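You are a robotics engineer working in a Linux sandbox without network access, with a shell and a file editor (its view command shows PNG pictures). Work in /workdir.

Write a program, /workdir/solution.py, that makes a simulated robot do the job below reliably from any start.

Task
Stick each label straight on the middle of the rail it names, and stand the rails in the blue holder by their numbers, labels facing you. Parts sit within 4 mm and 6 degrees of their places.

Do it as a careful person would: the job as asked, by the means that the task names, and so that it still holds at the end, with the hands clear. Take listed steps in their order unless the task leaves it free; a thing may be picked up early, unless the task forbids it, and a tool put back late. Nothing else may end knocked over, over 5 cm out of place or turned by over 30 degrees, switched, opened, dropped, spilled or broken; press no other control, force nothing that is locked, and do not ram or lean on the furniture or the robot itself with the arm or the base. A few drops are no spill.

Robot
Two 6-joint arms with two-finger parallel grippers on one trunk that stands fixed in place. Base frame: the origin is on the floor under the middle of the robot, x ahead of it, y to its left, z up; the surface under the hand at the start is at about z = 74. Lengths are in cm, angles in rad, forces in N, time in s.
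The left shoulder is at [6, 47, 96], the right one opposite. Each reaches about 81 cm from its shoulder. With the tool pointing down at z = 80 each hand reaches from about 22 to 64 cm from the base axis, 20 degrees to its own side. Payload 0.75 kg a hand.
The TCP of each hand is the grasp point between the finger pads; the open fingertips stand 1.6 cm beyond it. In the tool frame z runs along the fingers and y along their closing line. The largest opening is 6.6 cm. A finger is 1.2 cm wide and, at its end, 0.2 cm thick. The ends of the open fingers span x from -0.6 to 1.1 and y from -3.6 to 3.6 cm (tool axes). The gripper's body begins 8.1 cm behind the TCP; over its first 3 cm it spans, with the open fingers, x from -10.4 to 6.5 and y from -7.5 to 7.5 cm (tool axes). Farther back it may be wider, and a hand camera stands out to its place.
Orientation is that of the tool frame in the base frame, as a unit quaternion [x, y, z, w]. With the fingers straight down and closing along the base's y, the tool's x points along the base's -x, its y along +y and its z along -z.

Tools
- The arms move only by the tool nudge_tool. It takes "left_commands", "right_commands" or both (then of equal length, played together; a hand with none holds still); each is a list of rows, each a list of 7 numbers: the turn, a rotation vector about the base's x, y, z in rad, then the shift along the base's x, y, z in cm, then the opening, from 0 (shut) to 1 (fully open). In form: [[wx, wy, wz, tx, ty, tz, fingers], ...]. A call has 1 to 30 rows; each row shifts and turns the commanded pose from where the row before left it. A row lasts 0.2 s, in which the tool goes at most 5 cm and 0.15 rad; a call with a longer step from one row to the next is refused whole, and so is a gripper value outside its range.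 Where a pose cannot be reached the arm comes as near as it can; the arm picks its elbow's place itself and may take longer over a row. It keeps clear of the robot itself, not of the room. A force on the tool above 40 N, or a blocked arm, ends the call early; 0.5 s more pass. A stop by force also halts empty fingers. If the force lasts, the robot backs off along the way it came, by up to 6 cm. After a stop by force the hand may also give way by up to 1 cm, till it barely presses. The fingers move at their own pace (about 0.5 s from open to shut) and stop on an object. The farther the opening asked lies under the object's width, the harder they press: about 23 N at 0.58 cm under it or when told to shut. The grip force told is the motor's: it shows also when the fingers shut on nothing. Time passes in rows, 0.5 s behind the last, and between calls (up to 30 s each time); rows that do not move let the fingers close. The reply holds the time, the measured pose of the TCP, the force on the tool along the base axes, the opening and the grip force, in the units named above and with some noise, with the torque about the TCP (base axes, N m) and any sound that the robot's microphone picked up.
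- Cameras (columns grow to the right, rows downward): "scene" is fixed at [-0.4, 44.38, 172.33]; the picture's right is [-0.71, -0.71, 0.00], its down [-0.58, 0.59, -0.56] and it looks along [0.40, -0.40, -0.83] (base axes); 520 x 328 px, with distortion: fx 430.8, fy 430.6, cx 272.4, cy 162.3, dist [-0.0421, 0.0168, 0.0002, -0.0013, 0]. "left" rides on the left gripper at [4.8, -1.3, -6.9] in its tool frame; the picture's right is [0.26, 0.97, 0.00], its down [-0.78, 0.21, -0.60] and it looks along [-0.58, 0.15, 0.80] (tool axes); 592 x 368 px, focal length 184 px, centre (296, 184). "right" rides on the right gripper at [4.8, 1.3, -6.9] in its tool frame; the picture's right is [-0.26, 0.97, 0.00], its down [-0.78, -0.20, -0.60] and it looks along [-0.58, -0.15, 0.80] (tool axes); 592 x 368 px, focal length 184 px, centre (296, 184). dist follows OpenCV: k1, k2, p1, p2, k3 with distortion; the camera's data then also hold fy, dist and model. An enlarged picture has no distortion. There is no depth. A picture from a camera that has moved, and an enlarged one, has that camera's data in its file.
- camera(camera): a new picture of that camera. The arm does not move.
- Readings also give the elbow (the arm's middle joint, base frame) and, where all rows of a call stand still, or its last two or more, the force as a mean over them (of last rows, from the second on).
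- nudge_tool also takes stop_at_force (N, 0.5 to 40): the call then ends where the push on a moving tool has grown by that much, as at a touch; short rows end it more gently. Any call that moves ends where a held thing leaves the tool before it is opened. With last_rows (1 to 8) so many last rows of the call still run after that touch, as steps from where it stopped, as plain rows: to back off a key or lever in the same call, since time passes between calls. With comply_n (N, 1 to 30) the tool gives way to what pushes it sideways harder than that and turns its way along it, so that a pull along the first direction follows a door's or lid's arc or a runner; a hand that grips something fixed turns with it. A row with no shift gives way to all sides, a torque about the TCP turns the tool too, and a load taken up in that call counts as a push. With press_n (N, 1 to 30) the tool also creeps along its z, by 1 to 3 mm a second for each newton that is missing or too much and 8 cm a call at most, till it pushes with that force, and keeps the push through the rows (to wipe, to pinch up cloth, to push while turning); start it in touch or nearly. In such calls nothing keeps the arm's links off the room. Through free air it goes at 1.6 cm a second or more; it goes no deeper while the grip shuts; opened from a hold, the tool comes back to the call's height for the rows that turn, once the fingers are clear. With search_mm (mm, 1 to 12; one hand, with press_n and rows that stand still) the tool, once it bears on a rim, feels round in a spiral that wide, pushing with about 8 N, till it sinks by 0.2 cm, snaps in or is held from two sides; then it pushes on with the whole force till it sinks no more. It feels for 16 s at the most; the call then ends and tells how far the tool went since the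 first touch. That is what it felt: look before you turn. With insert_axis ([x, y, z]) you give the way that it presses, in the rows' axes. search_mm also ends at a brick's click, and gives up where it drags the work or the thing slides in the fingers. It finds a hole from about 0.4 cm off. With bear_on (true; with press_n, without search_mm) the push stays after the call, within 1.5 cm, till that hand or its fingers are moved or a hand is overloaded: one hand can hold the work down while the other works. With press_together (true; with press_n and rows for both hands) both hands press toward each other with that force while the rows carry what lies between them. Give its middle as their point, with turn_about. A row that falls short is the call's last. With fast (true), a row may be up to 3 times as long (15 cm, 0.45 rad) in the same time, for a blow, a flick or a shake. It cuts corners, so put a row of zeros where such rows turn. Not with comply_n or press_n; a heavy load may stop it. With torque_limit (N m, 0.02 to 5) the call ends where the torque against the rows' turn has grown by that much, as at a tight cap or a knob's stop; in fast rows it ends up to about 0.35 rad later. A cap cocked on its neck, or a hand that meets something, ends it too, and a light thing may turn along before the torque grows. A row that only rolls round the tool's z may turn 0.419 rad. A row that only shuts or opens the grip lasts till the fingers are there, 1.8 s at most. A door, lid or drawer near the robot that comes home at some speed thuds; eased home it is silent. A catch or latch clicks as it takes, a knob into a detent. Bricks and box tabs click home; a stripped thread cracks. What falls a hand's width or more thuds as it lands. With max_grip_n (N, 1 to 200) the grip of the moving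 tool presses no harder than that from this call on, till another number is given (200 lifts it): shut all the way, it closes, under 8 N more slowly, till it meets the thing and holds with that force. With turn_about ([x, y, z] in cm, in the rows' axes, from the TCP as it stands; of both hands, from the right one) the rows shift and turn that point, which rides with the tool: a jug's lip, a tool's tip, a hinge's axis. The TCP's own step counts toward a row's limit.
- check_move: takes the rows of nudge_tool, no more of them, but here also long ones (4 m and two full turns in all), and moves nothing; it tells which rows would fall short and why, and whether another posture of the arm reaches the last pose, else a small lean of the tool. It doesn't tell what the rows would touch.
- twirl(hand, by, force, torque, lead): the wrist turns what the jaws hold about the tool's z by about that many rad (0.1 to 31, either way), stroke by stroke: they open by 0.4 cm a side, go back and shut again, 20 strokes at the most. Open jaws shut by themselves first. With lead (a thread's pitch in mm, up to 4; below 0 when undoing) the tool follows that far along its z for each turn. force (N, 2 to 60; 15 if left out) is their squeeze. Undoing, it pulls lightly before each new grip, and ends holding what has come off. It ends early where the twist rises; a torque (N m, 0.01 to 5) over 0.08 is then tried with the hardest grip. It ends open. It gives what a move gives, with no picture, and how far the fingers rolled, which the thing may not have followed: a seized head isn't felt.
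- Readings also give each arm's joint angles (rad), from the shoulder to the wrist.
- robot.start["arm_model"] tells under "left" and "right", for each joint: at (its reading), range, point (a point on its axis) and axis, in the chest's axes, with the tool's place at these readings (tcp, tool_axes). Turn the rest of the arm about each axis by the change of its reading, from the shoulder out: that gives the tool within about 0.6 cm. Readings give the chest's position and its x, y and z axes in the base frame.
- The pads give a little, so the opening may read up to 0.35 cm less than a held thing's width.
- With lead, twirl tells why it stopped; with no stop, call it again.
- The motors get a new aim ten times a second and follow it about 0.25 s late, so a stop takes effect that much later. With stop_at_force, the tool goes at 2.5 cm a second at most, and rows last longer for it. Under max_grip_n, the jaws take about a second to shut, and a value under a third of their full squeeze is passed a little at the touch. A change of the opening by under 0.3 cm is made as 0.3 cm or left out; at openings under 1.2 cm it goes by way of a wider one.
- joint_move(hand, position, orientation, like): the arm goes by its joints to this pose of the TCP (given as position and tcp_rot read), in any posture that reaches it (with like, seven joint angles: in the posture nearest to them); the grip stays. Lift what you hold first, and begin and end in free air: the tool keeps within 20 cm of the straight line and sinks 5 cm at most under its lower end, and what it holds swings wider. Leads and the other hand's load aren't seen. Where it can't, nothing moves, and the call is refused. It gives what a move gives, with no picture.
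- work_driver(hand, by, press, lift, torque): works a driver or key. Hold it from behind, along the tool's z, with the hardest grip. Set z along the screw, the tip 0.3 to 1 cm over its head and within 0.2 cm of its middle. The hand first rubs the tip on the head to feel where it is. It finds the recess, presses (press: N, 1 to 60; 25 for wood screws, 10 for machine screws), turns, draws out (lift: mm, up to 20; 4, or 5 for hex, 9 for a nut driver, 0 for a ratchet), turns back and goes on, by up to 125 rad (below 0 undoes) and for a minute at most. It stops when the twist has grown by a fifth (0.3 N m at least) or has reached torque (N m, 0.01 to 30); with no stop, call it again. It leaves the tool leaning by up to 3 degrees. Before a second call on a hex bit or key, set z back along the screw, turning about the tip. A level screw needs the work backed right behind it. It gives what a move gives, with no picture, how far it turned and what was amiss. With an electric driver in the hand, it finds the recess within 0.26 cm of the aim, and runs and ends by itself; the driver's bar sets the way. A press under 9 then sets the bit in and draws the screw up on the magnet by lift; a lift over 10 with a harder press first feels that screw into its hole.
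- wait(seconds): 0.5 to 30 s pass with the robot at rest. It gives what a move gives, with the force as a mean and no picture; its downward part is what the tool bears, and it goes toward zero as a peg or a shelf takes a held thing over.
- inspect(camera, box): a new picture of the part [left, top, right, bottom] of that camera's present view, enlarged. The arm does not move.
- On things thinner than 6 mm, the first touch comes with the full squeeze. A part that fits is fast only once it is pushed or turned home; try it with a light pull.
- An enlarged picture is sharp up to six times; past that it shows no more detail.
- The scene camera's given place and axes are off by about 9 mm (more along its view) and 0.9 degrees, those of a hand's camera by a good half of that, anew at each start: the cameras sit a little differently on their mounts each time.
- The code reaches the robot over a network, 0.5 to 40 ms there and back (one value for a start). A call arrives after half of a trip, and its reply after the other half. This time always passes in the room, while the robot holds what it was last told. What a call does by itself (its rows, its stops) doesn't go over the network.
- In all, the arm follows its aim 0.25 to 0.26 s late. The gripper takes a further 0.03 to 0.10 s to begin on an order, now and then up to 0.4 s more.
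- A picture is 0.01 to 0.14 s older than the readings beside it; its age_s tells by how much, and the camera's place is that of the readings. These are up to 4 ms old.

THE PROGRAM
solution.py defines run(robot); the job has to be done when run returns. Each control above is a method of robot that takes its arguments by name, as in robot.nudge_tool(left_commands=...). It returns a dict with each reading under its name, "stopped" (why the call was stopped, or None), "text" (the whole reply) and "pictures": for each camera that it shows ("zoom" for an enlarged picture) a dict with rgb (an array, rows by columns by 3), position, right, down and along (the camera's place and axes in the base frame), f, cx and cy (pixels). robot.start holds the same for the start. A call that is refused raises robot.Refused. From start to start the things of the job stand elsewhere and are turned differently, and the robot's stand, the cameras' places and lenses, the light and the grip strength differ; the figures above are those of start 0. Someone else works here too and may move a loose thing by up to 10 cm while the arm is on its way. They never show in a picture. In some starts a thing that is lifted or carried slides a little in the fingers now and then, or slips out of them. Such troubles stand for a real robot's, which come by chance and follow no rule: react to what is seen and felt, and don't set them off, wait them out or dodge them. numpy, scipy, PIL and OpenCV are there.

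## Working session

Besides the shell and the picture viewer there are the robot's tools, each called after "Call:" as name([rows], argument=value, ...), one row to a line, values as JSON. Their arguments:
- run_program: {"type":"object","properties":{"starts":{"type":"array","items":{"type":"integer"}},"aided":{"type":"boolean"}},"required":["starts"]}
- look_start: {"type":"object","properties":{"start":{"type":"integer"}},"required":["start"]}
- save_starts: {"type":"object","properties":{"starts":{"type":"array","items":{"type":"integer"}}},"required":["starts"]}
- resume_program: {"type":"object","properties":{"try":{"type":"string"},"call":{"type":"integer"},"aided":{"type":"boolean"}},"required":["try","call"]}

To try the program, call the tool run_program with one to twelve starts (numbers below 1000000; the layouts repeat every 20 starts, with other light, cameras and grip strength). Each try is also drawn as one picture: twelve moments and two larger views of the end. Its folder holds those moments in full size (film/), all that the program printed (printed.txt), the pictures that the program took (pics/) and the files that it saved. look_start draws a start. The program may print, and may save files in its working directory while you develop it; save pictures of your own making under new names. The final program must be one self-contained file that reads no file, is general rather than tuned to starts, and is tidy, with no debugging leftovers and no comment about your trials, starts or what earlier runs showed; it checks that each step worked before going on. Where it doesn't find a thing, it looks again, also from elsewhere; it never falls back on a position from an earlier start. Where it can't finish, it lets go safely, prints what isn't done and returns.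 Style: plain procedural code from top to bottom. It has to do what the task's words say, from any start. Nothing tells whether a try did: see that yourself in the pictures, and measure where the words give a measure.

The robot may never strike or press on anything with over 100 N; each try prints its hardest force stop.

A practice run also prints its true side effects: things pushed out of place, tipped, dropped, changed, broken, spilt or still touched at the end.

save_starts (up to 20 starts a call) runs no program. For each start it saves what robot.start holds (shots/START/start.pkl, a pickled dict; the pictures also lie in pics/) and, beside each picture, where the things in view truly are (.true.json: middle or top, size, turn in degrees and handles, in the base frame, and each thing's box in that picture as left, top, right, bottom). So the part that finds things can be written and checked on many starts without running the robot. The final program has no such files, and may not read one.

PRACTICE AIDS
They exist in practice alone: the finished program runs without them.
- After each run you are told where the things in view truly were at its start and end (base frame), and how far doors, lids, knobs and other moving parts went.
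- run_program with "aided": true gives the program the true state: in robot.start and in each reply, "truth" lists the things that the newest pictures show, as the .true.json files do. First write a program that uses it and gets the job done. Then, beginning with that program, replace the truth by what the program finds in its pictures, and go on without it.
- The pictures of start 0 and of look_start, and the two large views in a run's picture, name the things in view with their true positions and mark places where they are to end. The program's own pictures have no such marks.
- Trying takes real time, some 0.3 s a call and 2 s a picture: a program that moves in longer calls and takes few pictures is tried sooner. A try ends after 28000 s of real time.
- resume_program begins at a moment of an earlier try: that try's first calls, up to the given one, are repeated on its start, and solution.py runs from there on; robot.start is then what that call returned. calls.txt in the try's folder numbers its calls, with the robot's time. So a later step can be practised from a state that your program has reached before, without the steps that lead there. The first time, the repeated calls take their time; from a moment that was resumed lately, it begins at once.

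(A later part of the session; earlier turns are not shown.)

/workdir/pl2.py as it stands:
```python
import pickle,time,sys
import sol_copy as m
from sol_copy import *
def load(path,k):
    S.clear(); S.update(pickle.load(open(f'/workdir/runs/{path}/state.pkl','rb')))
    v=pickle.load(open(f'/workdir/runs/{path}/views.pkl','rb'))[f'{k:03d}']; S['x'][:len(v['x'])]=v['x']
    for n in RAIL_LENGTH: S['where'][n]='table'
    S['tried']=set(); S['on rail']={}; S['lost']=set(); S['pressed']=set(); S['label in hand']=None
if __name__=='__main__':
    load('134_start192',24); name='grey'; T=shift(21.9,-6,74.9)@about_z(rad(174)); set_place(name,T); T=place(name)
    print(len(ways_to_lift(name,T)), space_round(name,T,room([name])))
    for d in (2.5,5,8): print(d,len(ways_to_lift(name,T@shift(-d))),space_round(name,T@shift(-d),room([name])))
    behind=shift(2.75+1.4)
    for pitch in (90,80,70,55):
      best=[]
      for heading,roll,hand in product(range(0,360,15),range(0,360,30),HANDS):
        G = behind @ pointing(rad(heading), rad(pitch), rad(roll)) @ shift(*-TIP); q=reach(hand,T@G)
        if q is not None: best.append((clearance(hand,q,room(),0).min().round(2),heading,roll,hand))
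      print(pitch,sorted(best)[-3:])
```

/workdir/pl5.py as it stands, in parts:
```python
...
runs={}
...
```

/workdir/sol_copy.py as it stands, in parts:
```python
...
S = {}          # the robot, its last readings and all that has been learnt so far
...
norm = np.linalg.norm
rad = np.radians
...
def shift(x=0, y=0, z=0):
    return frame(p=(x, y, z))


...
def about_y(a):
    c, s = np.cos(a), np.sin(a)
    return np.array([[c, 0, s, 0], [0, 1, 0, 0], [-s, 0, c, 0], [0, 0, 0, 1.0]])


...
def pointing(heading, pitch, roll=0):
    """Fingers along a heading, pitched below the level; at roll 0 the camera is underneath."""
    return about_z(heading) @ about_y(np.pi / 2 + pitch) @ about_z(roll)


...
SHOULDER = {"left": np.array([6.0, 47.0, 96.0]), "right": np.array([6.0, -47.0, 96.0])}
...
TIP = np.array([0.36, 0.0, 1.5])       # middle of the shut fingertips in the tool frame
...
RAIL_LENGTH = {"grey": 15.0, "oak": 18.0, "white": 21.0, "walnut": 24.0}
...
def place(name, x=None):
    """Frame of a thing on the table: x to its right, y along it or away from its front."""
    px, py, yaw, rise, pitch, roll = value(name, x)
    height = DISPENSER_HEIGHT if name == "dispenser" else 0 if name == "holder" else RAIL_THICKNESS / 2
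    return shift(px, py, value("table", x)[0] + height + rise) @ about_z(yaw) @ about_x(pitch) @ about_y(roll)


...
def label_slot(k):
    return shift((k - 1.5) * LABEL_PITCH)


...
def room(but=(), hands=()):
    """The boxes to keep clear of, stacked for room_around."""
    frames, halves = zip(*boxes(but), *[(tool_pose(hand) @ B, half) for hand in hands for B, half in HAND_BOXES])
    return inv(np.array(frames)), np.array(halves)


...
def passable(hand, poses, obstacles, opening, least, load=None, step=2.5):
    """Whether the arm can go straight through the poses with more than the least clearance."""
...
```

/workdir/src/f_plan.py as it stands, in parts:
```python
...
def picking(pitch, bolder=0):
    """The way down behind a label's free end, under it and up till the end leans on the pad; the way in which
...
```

View /workdir/o.png

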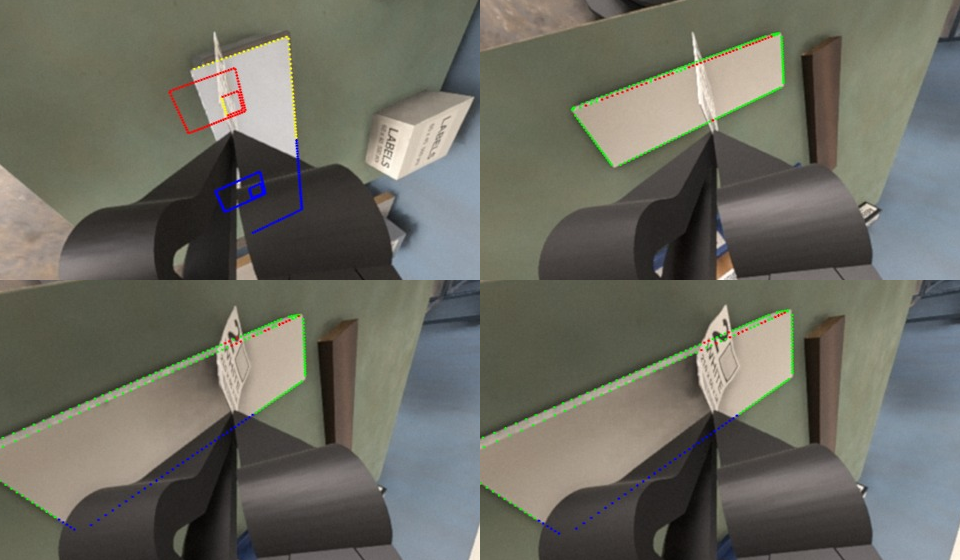

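```bash
cd /workdir && cat > pl6.py <<'E'
from pl5 import *
def al(T,lean,opening,pitch,y,z): return T@shift(0,y,z)@pointing(np.pi/2,rad(pitch),np.pi/2)@about_y(rad(lean))@shift(*((0,opening/2,0)-TIP))
print('camera height',[al(np.eye(4),l,0,50,0,0)[2]@(4.8,1.3,-6.9,1) for l in (-20,0,20)])
for lay,(d,k) in sorted(runs.items()):
    load(d,k); o=[]
    for name in RAIL_LENGTH:
        T=place('dispenser')@label_slot({'white':0,'grey':1,'walnut':2,'oak':3}[name]); ob=room(); s=''
        for lean in range(-42,43,6):
            w,p=picking(55)
            s+=next((c for c,least in (('#',.1),('+',-.7)) if passable('right',[al(T,lean,*r) for r in w],ob,w[0][0],least) and passable('right',[al(T,lean,*r) for r in p],ob,0,least)),'.' if lean else '0')
        o.append('%2.0f '%norm(T[:2,3]-SHOULDER['right'][:2])+s); S['where'][name]='holder'
    print('%2d'%lay,*o,sep=' | ')
E
python3 pl6.py; cat exp_pk.py; cat bd.py | head -20
```

```text
camera height [np.float64(5.719041221674847), np.float64(7.270397214791915), np.float64(8.045624578111784)]
 0 | 29 .......0....... | 22 .......0....... | 34 .......#####... | 25 .......0.......
 1 | 22 ##.....0....... | 21 .......0....... | 25 ####...0....... | 20 .......0.......
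 2 | 40 .......######## | 45 ......######### | 38 .......0####### | 42 .......########
 3 | 28 .......0####### | 32 ......######### | 28 .......0..##### | 30 .......########
 4 | 25 .......0....... | 25 .......0.###### | 27 .......0....... | 24 .......0...#++.
 5 | 24 .......0.....++ | 25 .......0####### | 25 .......0....... | 24 .......0...##++
 6 | 23 .......0...##++ | 27 ......######### | 24 .......0....... | 24 .......0.####+#
 7 | 42 .......0####### | 46 ......######### | 40 .......0####### | 44 .......########
 8 | 30 .......0.###### | 33 .......######## | 30 .......0..##### | 31 .......0#######
 9 | 23 .......0....++. | 26 .......######## | 24 .......0....... | 24 .......0..#####
10 | 26 .......0....... | 24 .......0...#++. | 29 .......0....... | 24 .......0.......
11 | 23 ......######### | 33 ############### | 18 .......0+###### | 27 ...############
12 | 41 .......0...#### | 38 .......0.###### | 43 .......0....### | 39 .......0..#####
13 | 42 .......######## | 48 .....########## | 40 .......######## | 45 ......#########
14 | 33 .......0####### | 36 ......######### | 33 .......0.###### | 34 .......########
15 | 47 .......0..##### | 48 .......0####### | 48 .......0..##### | 47 .......0.######
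16 | 28 .......0...#### | 29 .......######## | 29 .......0....### | 28 .......0#######
17 | 40 .......0.###### | 41 .......0####### | 41 .......0..##### | 40 .......0.######
18 | 38 .......0.###### | 40 .......0####### | 39 .......0..##### | 39 .......0.######
19 | 30 .....########## | 38 ....########### | 27 .......######## | 34 ....###########
PK={'157_start242':(29,'grey',65,163,165,[]),'148_start227':(30,'grey',65,165.1,200,[]),'148_start223':(202,'walnut',65,1070,1110,['grey','oak','white']),'148_start225':(65,'oak',65,360,395,['grey'])}
def setup(robot):
    global name,T,pitch,y0
    path=[p for p,c in PK.items() if c[3]<=robot.start['time']<=c[4]][0]; k,name,pitch=PK[path][:3]; done=PK[path][5]
    restore_at(robot,path.strip(),k,[n for n in RAIL_LENGTH if n not in done],[]); S['on liner']={n:label_slot(k) for n,k in (('white',0),('grey',1),('walnut',2),('oak',3)) if n not in done}; S['label in hand']=None
    T=place('dispenser')@S['on liner'][name]; S['missed']={}
def tr(tag=''):
    t=truth(name+' rail label',S['reading']) or truth(name+' rail label'); tip=apply(inv(T)@tool_pose('right'),TIP-(0,gap('right')/2,0))
    print(tag,f"{100*(tip[1]+3):.0f},{100*tip[2]:.0f} g{gap('right'):.1f}"+(f"|{10*apply(inv(T),t['centre'])[1]:.0f},{10*(t['foot_top_z'][1]-81.6):.0f},{t['tilt']:.0f}" if t else ''),end=';')
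    if DEV.get('zoom'):
        k=DEV['z']=DEV.get('z',0)+1; cv2.imwrite(f'z{k}.png',S['robot'].inspect(camera='right',box=[216,85,396,197])['pictures']['zoom']['rgb'][...,::-1])
def st():
    t=truth(name+' rail label',S['reading']) or truth(name+' rail label'); top=t['foot_top_z'][1]-81.6
    th=np.arcsin(np.clip(top/2,0,1)); return top,t['tilt'],apply(inv(T),t['centre'])[1]-(1-np.cos(th))
def ue(p,bend,hold): return 2*(1-np.cos(rad(bend)))-3+hold*np.cos(rad(p)),2*np.sin(rad(bend))-hold*np.sin(rad(p))
def at(n,g,p):
    global name,T
    name=n; set_grip("right",g); T=place('dispenser')@S['on liner'][name]
    lead_label(T,[(g,p,-3.5,4.5)]); lead_label(T,[(g,p,-3.5,.5)],.15); sight(look('right'),'dispenser'); T=place('dispenser')@S['on liner'][name]
def trial(steps,y0):
    out='.'
    for k,f in enumerate(steps):
        f(); top,t,sh=st()
        if out=='.' and t>4: out=str(k)
        if top<.15 and sh-y0>.4: return 'P'+str(k)
    return out
def reset(g,p,deep):
    set_grip("right",g); lead_label(T,[(g,p,-3.8,-.3)],step=.6); lead_label(T,[(g,p,-3.5,1.2)]); lead_label(T,[(g,p,-3.5,.5-deep)],.15)
def current(p):
    w,_=picking(p); g=w[0][0]
    return g,-w[2][3],[lambda:lead_label(T,in_steps(w[1:3])),lambda:lead_label(T,w[3:4],step=.4),lambda:lead_label(T,w[4:5],step=.4),lambda:set_grip("right",1.6,GENTLE_GRIP)]
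def series(variant,p,N,names=('grey','walnut','white','oak')):
    for n in names:
        g,deep,steps=variant(p); at(n,g,p); y0=st()[2]; s=''
        for k in range(N):
            reset(g,p,min(deep,.8)); r=trial(steps,y0); s+=r
            if 'P' in r or len(s.replace('.',''))>2: break
        set_grip("right",g); lead_label(T,[(g,p,-4.3,-.3)],step=.6); s+=f' {st()[2]-y0:.1f}'; lead_label(T,[(g,p,-4.3,4)]); print(variant.__name__,p,n,s)
def show_series(v,n,N,p=65,since=2):
    g,deep,steps=v(p); at(n,g,p); y0=st()[2]; print(v.__name__,n,round(y0,1))
    for k in range(N):
        reset(g,p,min(deep,.8)); bad=False
        for j,f in enumerate(steps):
            f(); top,t,sh=st(); bad=t>6 or (top<.15 and abs(sh-y0)>.4)
            if j>=since or bad: tr()
            if bad: break
        print()
        if bad: break
        set_grip('right',g); lead_label(T,[(g,p,-2.6,.4)],step=.5)
    set_grip("right",g); lead_label(T,[(g,p,-4.3,.4)],step=.6); lead_label(T,[(g,p,-4.3,4)])
def strokes(w): return [lambda:lead_label(T,in_steps(w[1:3])),lambda:lead_label(T,w[3:4],step=.4),lambda:lead_label(T,w[4:5],step=.4)]
def pd(p,d,r=1.15): c,s=np.cos(rad(p)),np.sin(rad(p)); return -1-d*s-r*c,-d*c+r*s
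def under(p,d=.85):
    w,_=picking(p); g=w[0][0]; steps=strokes(w)
    for o in np.arange(g-.8,.7,-.8).round(1):
        steps+=[lambda o=o:set_grip("right",o,GENTLE_GRIP),lambda o=o:lead_label(T,[(o,p,*pd(p,d+(.15 if o>1 else 0)))],step=.4)]
    return g,-w[2][3],steps+[lambda:set_grip("right",.5,GENTLE_GRIP)]
def dh():
    _,p,y,z=present_row(T); tip=apply(inv(T)@tool_pose('right'),TIP-(0,gap('right')/2,0)); c,s=np.cos(rad(p)),np.sin(rad(p)); u=-1-tip[1]
    d=u*s-tip[2]*c; return d,np.sqrt(max(4-d*d,0))-(u*c+tip[2]*s)
def rub(n,d,p=65,N=3):
    w,_=picking(p); g=w[0][0]; at(n,g,p); y0=st()[2]; print(n,d,end=': '); reset(g,p,.8)
    for f in strokes(w): f()
    lead_label(T,[(g,p,*pd(p,d,1.5))],step=.4); bad=False
    for k in range(N):
        for r in [1.7,*np.arange(1.55,.45,-.15)]:
            lead_label(T,[(g,p,*pd(p,d,r))],step=.4); top,t,sh=st(); bad=t>6 or top<.15
            print('%.0f'%(100*dh()[1]),end=' ')
            if bad: tr('BAD'); break
        print('/',end=' ')
        if bad: break
    print(); lead_label(T,[(g,p,-4.3,.4)],step=.6); lead_label(T,[(g,p,-4.3,4)])
def cyc(n,plan,p=65,N=6):
    w,_=picking(p); g=w[0][0]; at(n,g,p); y0=st()[2]; print(n,round(y0,1),end=': '); reset(g,p,.8)
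    for f in strokes(w): f()
    bad=False
    def chk(tag):
        top,t,sh=st()
        if t>6 or top<.15: tr('BAD '+tag); return True
    for g0,g1,d0,F in plan:
        for row in in_steps([present_row(T),(g0,p,*pd(p,d0,1.05))]):
            lead_label(T,[row])
            if bad:=chk('move'): break
        if bad: break
        print(f'[{g0}>{g1} F{F}]',end=' ')
        for k in range(N):
            set_grip('right',g1,F)
            if k==0: print('d%.2f h%.2f'%dh(),end=' ')
            if bad:=chk(f'close{k}'): break
            set_grip('right',g0,F)
            if bad:=chk(f'open{k}'): break
        if bad: break
    print(); set_grip('right',2.8) if bad else lead_label(T,in_steps([present_row(T),(2.8,p,*pd(p,1,1.05))])); lead_label(T,[(g,p,-4.3,.4)],step=.6); lead_label(T,[(g,p,-4.3,4)])
def cage(p,lag,F,hold=.65):
    w,_=picking(p); g=w[0][0]; steps=strokes(w)+[lambda:set_grip('right',g,F)]
    steps+=[lambda o=o:lead_label(T,[(o,p,*ue(p,p-lag,hold))],step=.4) for o in np.arange(g-.4,.7,-.4).round(1)]
    return g,-w[2][3],steps
def bed(robot,variants,N):
    global name,T
    begin(robot); survey(); study_labels(); take_turn('right'); rng=np.random.default_rng(int(robot.start['right_position'][0]*100))
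    for n,v in zip(list(S['on liner']),rng.permutation(4)):
        v=list(variants)[v%len(variants)]
        try: w,_=go_to_label(n)
        except Trouble: continue
        p=w[0][1]; name=n; check_place('right','dispenser',place('dispenser')); g,deep,steps=variants[v](p); at(n,g,p)
        if not truth(name+' rail label'): continue
        y0=st()[2]; bad=False
        for k in range(N):
            reset(g,p,deep); out=[]
            for j,f in enumerate(steps):
                f(); top,t,sh=st(); out.append('%.0f,%.0f'%tuple(100*np.array(dh()))+f'|{10*top:.0f}')
                bad='L' if t>6 else 'P' if top<.15 and abs(sh-y0)>.4 else 'M' if top<.15 and j>1 else ''
                if bad: break
            say('BED',v,p,n,bad or '.',j,gap('right'),t,round(sh-y0,1),*out)
            if bad in('L','P'): break
        set_grip("right",g); lead_label(T,[(g,p,-4.3,.4)],step=.6); lead_label(T,[(g,p,-4.3,4)])
        if not truth(name+' rail label') or st()[0]>1: break
import sys,glob,collections
C=collections.defaultdict(collections.Counter)
for d in sorted(sum([glob.glob(f'runs/{p}*/log.txt') for p in sys.argv[1:]],[])):
    for l in open(d):
        if ' BED ' in l:
            a=l.split(' BED ')[1].split(); C[a[0]][a[3]]+=1
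            if a[3]!='.': print(d[14:17],*a)
for v,c in C.items(): print(v,dict(c))
```

```bash
cd /workdir && ls && cp -r src src_old9 && wc -l src/*.py && cat src/a_base.py
```

```text
__pycache__
an1.py
an10.py
an11.py
an12.py
an13.py
an14.py
an15.py
an16.py
an17.py
an18.py
an19.py
an2.py
an20.py
an21.py
an22.py
an23.py
an24.py
an25.py
an26.py
an27.py
an28.py
an29.py
an3.py
an30.py
an31.py
an32.py
an33.py
an34.py
an35.py
an36.py
an37.py
an38.py
an4.py
an40.py
an41.py
an42.py
an43.py
an44.py
an45.py
an5.py
an50.py
an51.py
an52.py
an53.py
an54.py
an6.py
an7.py
an8.py
an9.py
bd.py
bd2.py
cal17.pkl
callat.sh
cases.json
cases.py
crop.py
e1.py
e2.py
ed.py
exp.py
exp_b.py
exp_job.py
exp_pick.py
exp_pin.py
exp_pk.py
exp_rel.py
fin.sh
fing.pkl
fitfk.py
l5.py
last.sh
lg.sh
lg2.sh
lib0.py
log.txt
m4.py
mk.sh
mont.py
o.png
o0.txt
o1.txt
obs.pkl
off.py
pf.out
pf.py
pics
pl1.py
pl2.py
pl3.out
pl3.py
pl4.py
pl5.py
pl6.py
py.sh
runs
shots
sm.py
sm10.py
sm11.py
sm2.py
sm3.py
sm4.py
sm5.py
sm6.py
sm7.py
sm8.py
sm9.py
sol_copy.py
solution.py
sp.py
src
src_old
src_old2
src_old3
src_old4
src_old5
src_old6
src_old7
src_old8
src_pinning_backup
src_slide_backup
src_two
start0
tools_montage.py
v
v10.py
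v11.py
v9.py
vis0.py
zm.py
   331 src/a_base.py
   201 src/b_see.py
   312 src/c_things.py
   144 src/d_room.py
    91 src/dev.py
   205 src/e_survey.py
   253 src/f_plan.py
   194 src/g_rails.py
   313 src/h_labels.py
   132 src/i_job.py
  2176 total
"""Label the four rails and stand them in the blue holder.

Lengths are in cm and poses are 4 x 4 matrices in the base frame.  The arms' readings are off by
some degrees, so one Kalman filter learns each arm's joint offsets and camera mount together with
the places of the things, from the edges that the hand cameras see.
"""
import re
from itertools import cycle, islice, permutations, product

import cv2
import numpy as np

S = {}          # the robot, its last readings and all that has been learnt so far
HANDS = ("left", "right")


class Trouble(Exception):
    """A step did not work."""


class DeadEnd(Trouble):
    """A step can't be taken as things stand."""


# ---------------------------------------------------------------- geometry

inv = np.linalg.inv
norm = np.linalg.norm
rad = np.radians


def unit(v):
    return np.array(v, float) / norm(v)


def wrap(angle):
    return (angle + np.pi) % (2 * np.pi) - np.pi


def turn(vector):
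    return cv2.Rodrigues(np.array(vector, float))[0]


def turn_vector(R):
    v = np.array([R[2, 1] - R[1, 2], R[0, 2] - R[2, 0], R[1, 0] - R[0, 1]]) / 2
    sine, cosine = norm(v), (np.trace(R) - 1) / 2
    if cosine < -0.99:
        return cv2.Rodrigues(R)[0].ravel()
    return v * (np.arctan2(sine, cosine) / sine if sine > 1e-9 else 1)


def frame(R=np.eye(3), p=(0, 0, 0)):
    T = np.eye(4)
    T[:3, :3], T[:3, 3] = R, p
    return T


def shift(x=0, y=0, z=0):
    return frame(p=(x, y, z))


def about_x(a):
    c, s = np.cos(a), np.sin(a)
    return np.array([[1, 0, 0, 0], [0, c, -s, 0], [0, s, c, 0], [0, 0, 0, 1.0]])


def about_y(a):
    c, s = np.cos(a), np.sin(a)
    return np.array([[c, 0, s, 0], [0, 1, 0, 0], [-s, 0, c, 0], [0, 0, 0, 1.0]])


def about_z(a):
    c, s = np.cos(a), np.sin(a)
    return np.array([[c, -s, 0, 0], [s, c, 0, 0], [0, 0, 1, 0], [0, 0, 0, 1.0]])


def apply(T, points):
    return np.asarray(points, float) @ T[:3, :3].T + T[:3, 3]


def small_move(d):
    return frame(turn(d[3:]), d[:3])


def difference(A, B):
    """The shift and turn, in the axes of A, that lead from A to B."""
    D = inv(A) @ B
    return np.r_[D[:3, 3], turn_vector(D[:3, :3])]


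def between(A, B, share):
    return A @ small_move(difference(A, B) * share)


def pointing(heading, pitch, roll=0):
    """Fingers along a heading, pitched below the level; at roll 0 the camera is underneath."""
    return about_z(heading) @ about_y(np.pi / 2 + pitch) @ about_z(roll)


def yaw_of(v):
    return np.arctan2(v[1], v[0])


# ---------------------------------------------------------------- the arms

SHOULDER = {"left": np.array([6.0, 47.0, 96.0]), "right": np.array([6.0, -47.0, 96.0])}
UPPER_ARM, ELBOW_BEND, FOREARM, HAND = 30.585, 0.19595, 30.0, 19.97
JOINT_RANGE = np.array([[-3.05, -1.81, 0.04, -3.05, -1.83, -3.05], [3.05, 1.22, 3.1, 3.05, 2.19, 3.05]])
FRICTION_LAG = np.array([0.0025, 0.012, 0.0065, 0.004, 0.005, 0.003])
FULL_GAP = 6.6
TIP = np.array([0.36, 0.0, 1.5])       # middle of the shut fingertips in the tool frame


def forward(hand, q):
    a, b = q[1] + ELBOW_BEND, q[1] + q[2]
    wrist = shift(UPPER_ARM * np.sin(a) + FOREARM * np.sin(b), 0, UPPER_ARM * np.cos(a) + FOREARM * np.cos(b))
    return (shift(*SHOULDER[hand]) @ about_z(q[0]) @ wrist @ about_y(b) @ about_z(q[3])
            @ about_y(q[4]) @ about_z(q[5]) @ shift(z=HAND))


def inverse(hand, T):
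    """Joint angles with the elbow up and the wrist bent down; None where the arm is too short.
    It is never quite stretched, or the elbow might snap through."""
    wrist = T[:3, 3] - HAND * T[:3, 2] - SHOULDER[hand]
    if not 2 < norm(wrist) < UPPER_ARM + FOREARM + 1:
        return None
    waist, lean, d = yaw_of(wrist), np.arccos(unit(wrist)[2]), min(norm(wrist), UPPER_ARM + FOREARM - 1.1)
    a = lean - np.arccos((UPPER_ARM ** 2 + d * d - FOREARM ** 2) / (2 * UPPER_ARM * d))
    b = lean + np.arccos((FOREARM ** 2 + d * d - UPPER_ARM ** 2) / (2 * FOREARM * d))
    M = (about_z(waist) @ about_y(b)).T[:3, :3] @ T[:3, :3]
    return np.array([waist, a - ELBOW_BEND, b - a + ELBOW_BEND, np.arctan2(M[1, 2], M[0, 2]),
                     np.arccos(np.clip(M[2, 2], -1, 1)), np.arctan2(M[2, 1], -M[2, 0])])


def joints(hand):
    q = np.array(S["reading"][hand + "_joint angles"])[[0, 1, 3, 4, 5, 6]]
    return q * [-1, 1, 1, -1, 1, -1] if hand == "left" else q


def gap(hand):
    return S["reading"][hand + "_finger_gap"]


def joint_errors(hand, q, x=None):
    """True minus read joint angles: fixed offsets, and a sag that grows with the reach."""
    e = value(hand, x)
    a, b = np.sin(q[1] + ELBOW_BEND), np.sin(q[1] + q[2])
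    return e[:6] + [0, e[6] * (a + b - 1.2), e[7] * (b - 0.9), 0, 0, 0]


def tool_pose(hand):
    q = joints(hand)
    return forward(hand, q + joint_errors(hand, q))


def joints_for(hand, T):
    """What the joints have to read for the tool to be truly at T; None if out of reach."""
    q = inverse(hand, T)
    if q is None:
        return None
    q = q - joint_errors(hand, q)
    return q if (q > JOINT_RANGE[0]).all() and (q < JOINT_RANGE[1]).all() else None


# ---------------------------------------------------------------- the filter

def add_unknown(name, mean, spread):
    """Enter an unknown in the filter, or forget what was known of it."""
    if name not in S["index"]:
        n = len(S["x"])
        S["index"][name] = slice(n, n + len(mean))
        S["x"], S["P"] = np.pad(S["x"], (0, len(mean))), np.pad(S["P"], (0, len(mean)))
    i = S["index"][name]
    S["x"][i] = mean
    S["P"][i, :] = S["P"][:, i] = 0
    S["P"][i, i] = np.diag(np.square(spread))


def value(name, x=None):
    return (S["x"] if x is None else x)[S["index"][name]]


def sensitivity(pose_of, names, x):
    """The pose that the state x stands for, and how it changes with the named unknowns."""
    T, H = pose_of(x), np.zeros((6, len(x)))
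    for name in names:
        for k in range(S["index"][name].start, S["index"][name].stop):
            nudged = x.copy()
            nudged[k] += 1e-4
            H[:, k] = difference(T, pose_of(nudged)) / 1e-4
    return T, H


def learn(pose_of, names, seen, noise):
    """An iterated Kalman update from a seen pose; one too far from the expected is left out."""
    x = S["x"]
    for _ in range(3):
        expected, H = sensitivity(pose_of, names, x)
        residual = difference(expected, seen) + H @ (x - S["x"])
        weight = inv(H @ S["P"] @ H.T + noise)
        gain = S["P"] @ H.T @ weight
        x = S["x"] + gain @ residual
    if not residual @ weight @ residual < 45:
        return False
    P = S["P"] - gain @ H @ S["P"]
    S["x"], S["P"] = x, (P + P.T) / 2
    return True


# ---------------------------------------------------------------- moving

def play(hand, rows, **options):
    for k in range(0, len(rows), 30):
        part = [[float(v) for v in row] for row in rows[k:k + 30]]
        S["reading"] = S["robot"].nudge_tool(**{hand + "_commands": part}, **options)
        if S["reading"]["stopped"]:
            stop_note(hand)  # DEV
            return False
    return True


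def rows_through(hand, path):
    poses = [forward(hand, q) for q in path]
    return np.array([np.r_[turn_vector(B[:3, :3] @ A[:3, :3].T), B[:3, 3] - A[:3, 3], S["grip"][hand]]
                     for A, B in zip(poses, poses[1:])])


def shortfall(hand, poses):
    """By how much the robot would fall short of the poses in order to keep clear of itself."""
    path = [joints_for(hand, T) for T in poses]
    if any(q is None for q in path):
        return np.inf
    rows = rows_through(hand, [*np.linspace(joints(hand), path[0], 9), *path[1:]])
    text = S["robot"].check_move(**{hand + "_commands": rows.tolist()})["text"]
    return max((float(cm) for row, cm in re.findall(r"row (\d+): [^;]*; short by ([\d.]+)", text) if int(row) >= 8),
               default=0)


def rows_along(hand, path, step=4.5):
    """Rows that follow a path of joint angles."""
    rows = []
    for q0, q1 in zip(path, path[1:]):
        for n in range(1, 200):
            part = rows_through(hand, np.linspace(q0, q1, n + 1))
            if (norm(part[:, :3], axis=1).max() < 0.14 and norm(part[:, 3:6], axis=1).max() < step
                    and np.abs(q1 - q0).max() / n < 0.2):
                break
        rows += list(part)
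    return rows


def with_opening(hand, rows, opening):
    """The same move, with the fingers going to a new opening on the way."""
    change = opening / FULL_GAP - S["grip"][hand]
    stages = max(1, int(abs(change) * FULL_GAP / 0.4))
    parts = -(-stages // len(rows))
    rows = np.repeat(np.array(rows) / parts, parts, axis=0)
    rows[:, 6] = S["grip"][hand] + change * np.ceil(np.arange(1, len(rows) + 1) * stages / len(rows)) / stages
    rows[:, 6], S["grip"][hand] = np.clip(rows[:, 6], 0, 1), opening / FULL_GAP
    return rows


def follow(hand, path, step=4.5, opening=None):
    """Lead the joints along a path; each one's command runs ahead by what friction holds back.
    What they fall short beyond that is made up for in the next move."""
    commands, last = [joints(hand) + S["lead"][hand]], joints(hand)
    for q in path:
        moves = np.abs(q - last) > 0.0016
        lead = 0.85 * FRICTION_LAG * np.sign(q - last) * moves
        last = np.where(moves, q, last)
        commands.append(last + lead)
    rows = rows_along(hand, commands, step)
    done = play(hand, rows if opening is None else with_opening(hand, rows, opening))
    S["lead"][hand] = np.clip(commands[-1] - joints(hand), -FRICTION_LAG, FRICTION_LAG) if done else np.zeros(6)
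    return done


def settle(hand, q, within=0.1, tries=8):
    """Each move ends a little off by chance: try again till the tool is near enough."""
    for k in range(tries):
        d = difference(forward(hand, joints(hand)), forward(hand, q))
        if norm(d[:3]) < within * (1 + k / tries) and norm(d[3:]) < 0.01 + within / 15:
            break
        if k > 1 and norm(d[:3]) > within + 1:
            raise Trouble(f"the {hand} arm is held back")
        follow(hand, [q])


def line(hand, poses, step=3.0):
    """Joint path on which the tool goes straight from pose to pose; None if it can't."""
    path = []
    for A, B in zip(poses, poses[1:]):
        d = difference(A, B)
        n = int(max(norm(d[:3]) / step, norm(d[3:]) / 0.12)) + 1
        path += [joints_for(hand, between(A, B, k / n)) for k in range(1, n + 1)]
    if any(q is None for q in path) or (len(path) > 1 and np.abs(np.diff(path, axis=0)).max() > 1):
        return None
    return path


def slide(hand, *poses, step=3.0, within=0.1, **options):
    """Go in straight lines through the poses, and settle on the last unless within is None."""
    path = line(hand, [tool_pose(hand), *poses], step)
    if path is None:
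        raise Trouble(f"the {hand} arm can't reach")
    done = follow(hand, path, **options)
    if done and within:
        settle(hand, path[-1], within)
    return done


def creep(hand, goal, step=0.35, slack=0.8):
    """Go straight to a pose in small steps, which the arm keeps to best; False if the tool is held back."""
    start = tool_pose(hand)
    count = int(norm(difference(start, goal)[:3]) / step) + 1
    for k in range(1, count + 1):
        T = between(start, goal, k / count)
        if not slide(hand, T, within=None) or norm(difference(tool_pose(hand), T)[:3]) > slack:
            return False
    return True


def press(hand, rows=(), **options):
    """Bear down, and keep that up through the rows."""
    play(hand, [[0] * 6 + [S["grip"][hand]]] * 6 + list(rows), press_n=4, insert_axis=[0, 0, -1], **options)
    show("dab", hand)  # DEV


def set_grip(hand, opening):
    S["grip"][hand] = opening / FULL_GAP
    play(hand, [[0] * 6 + [S["grip"][hand]]])
```

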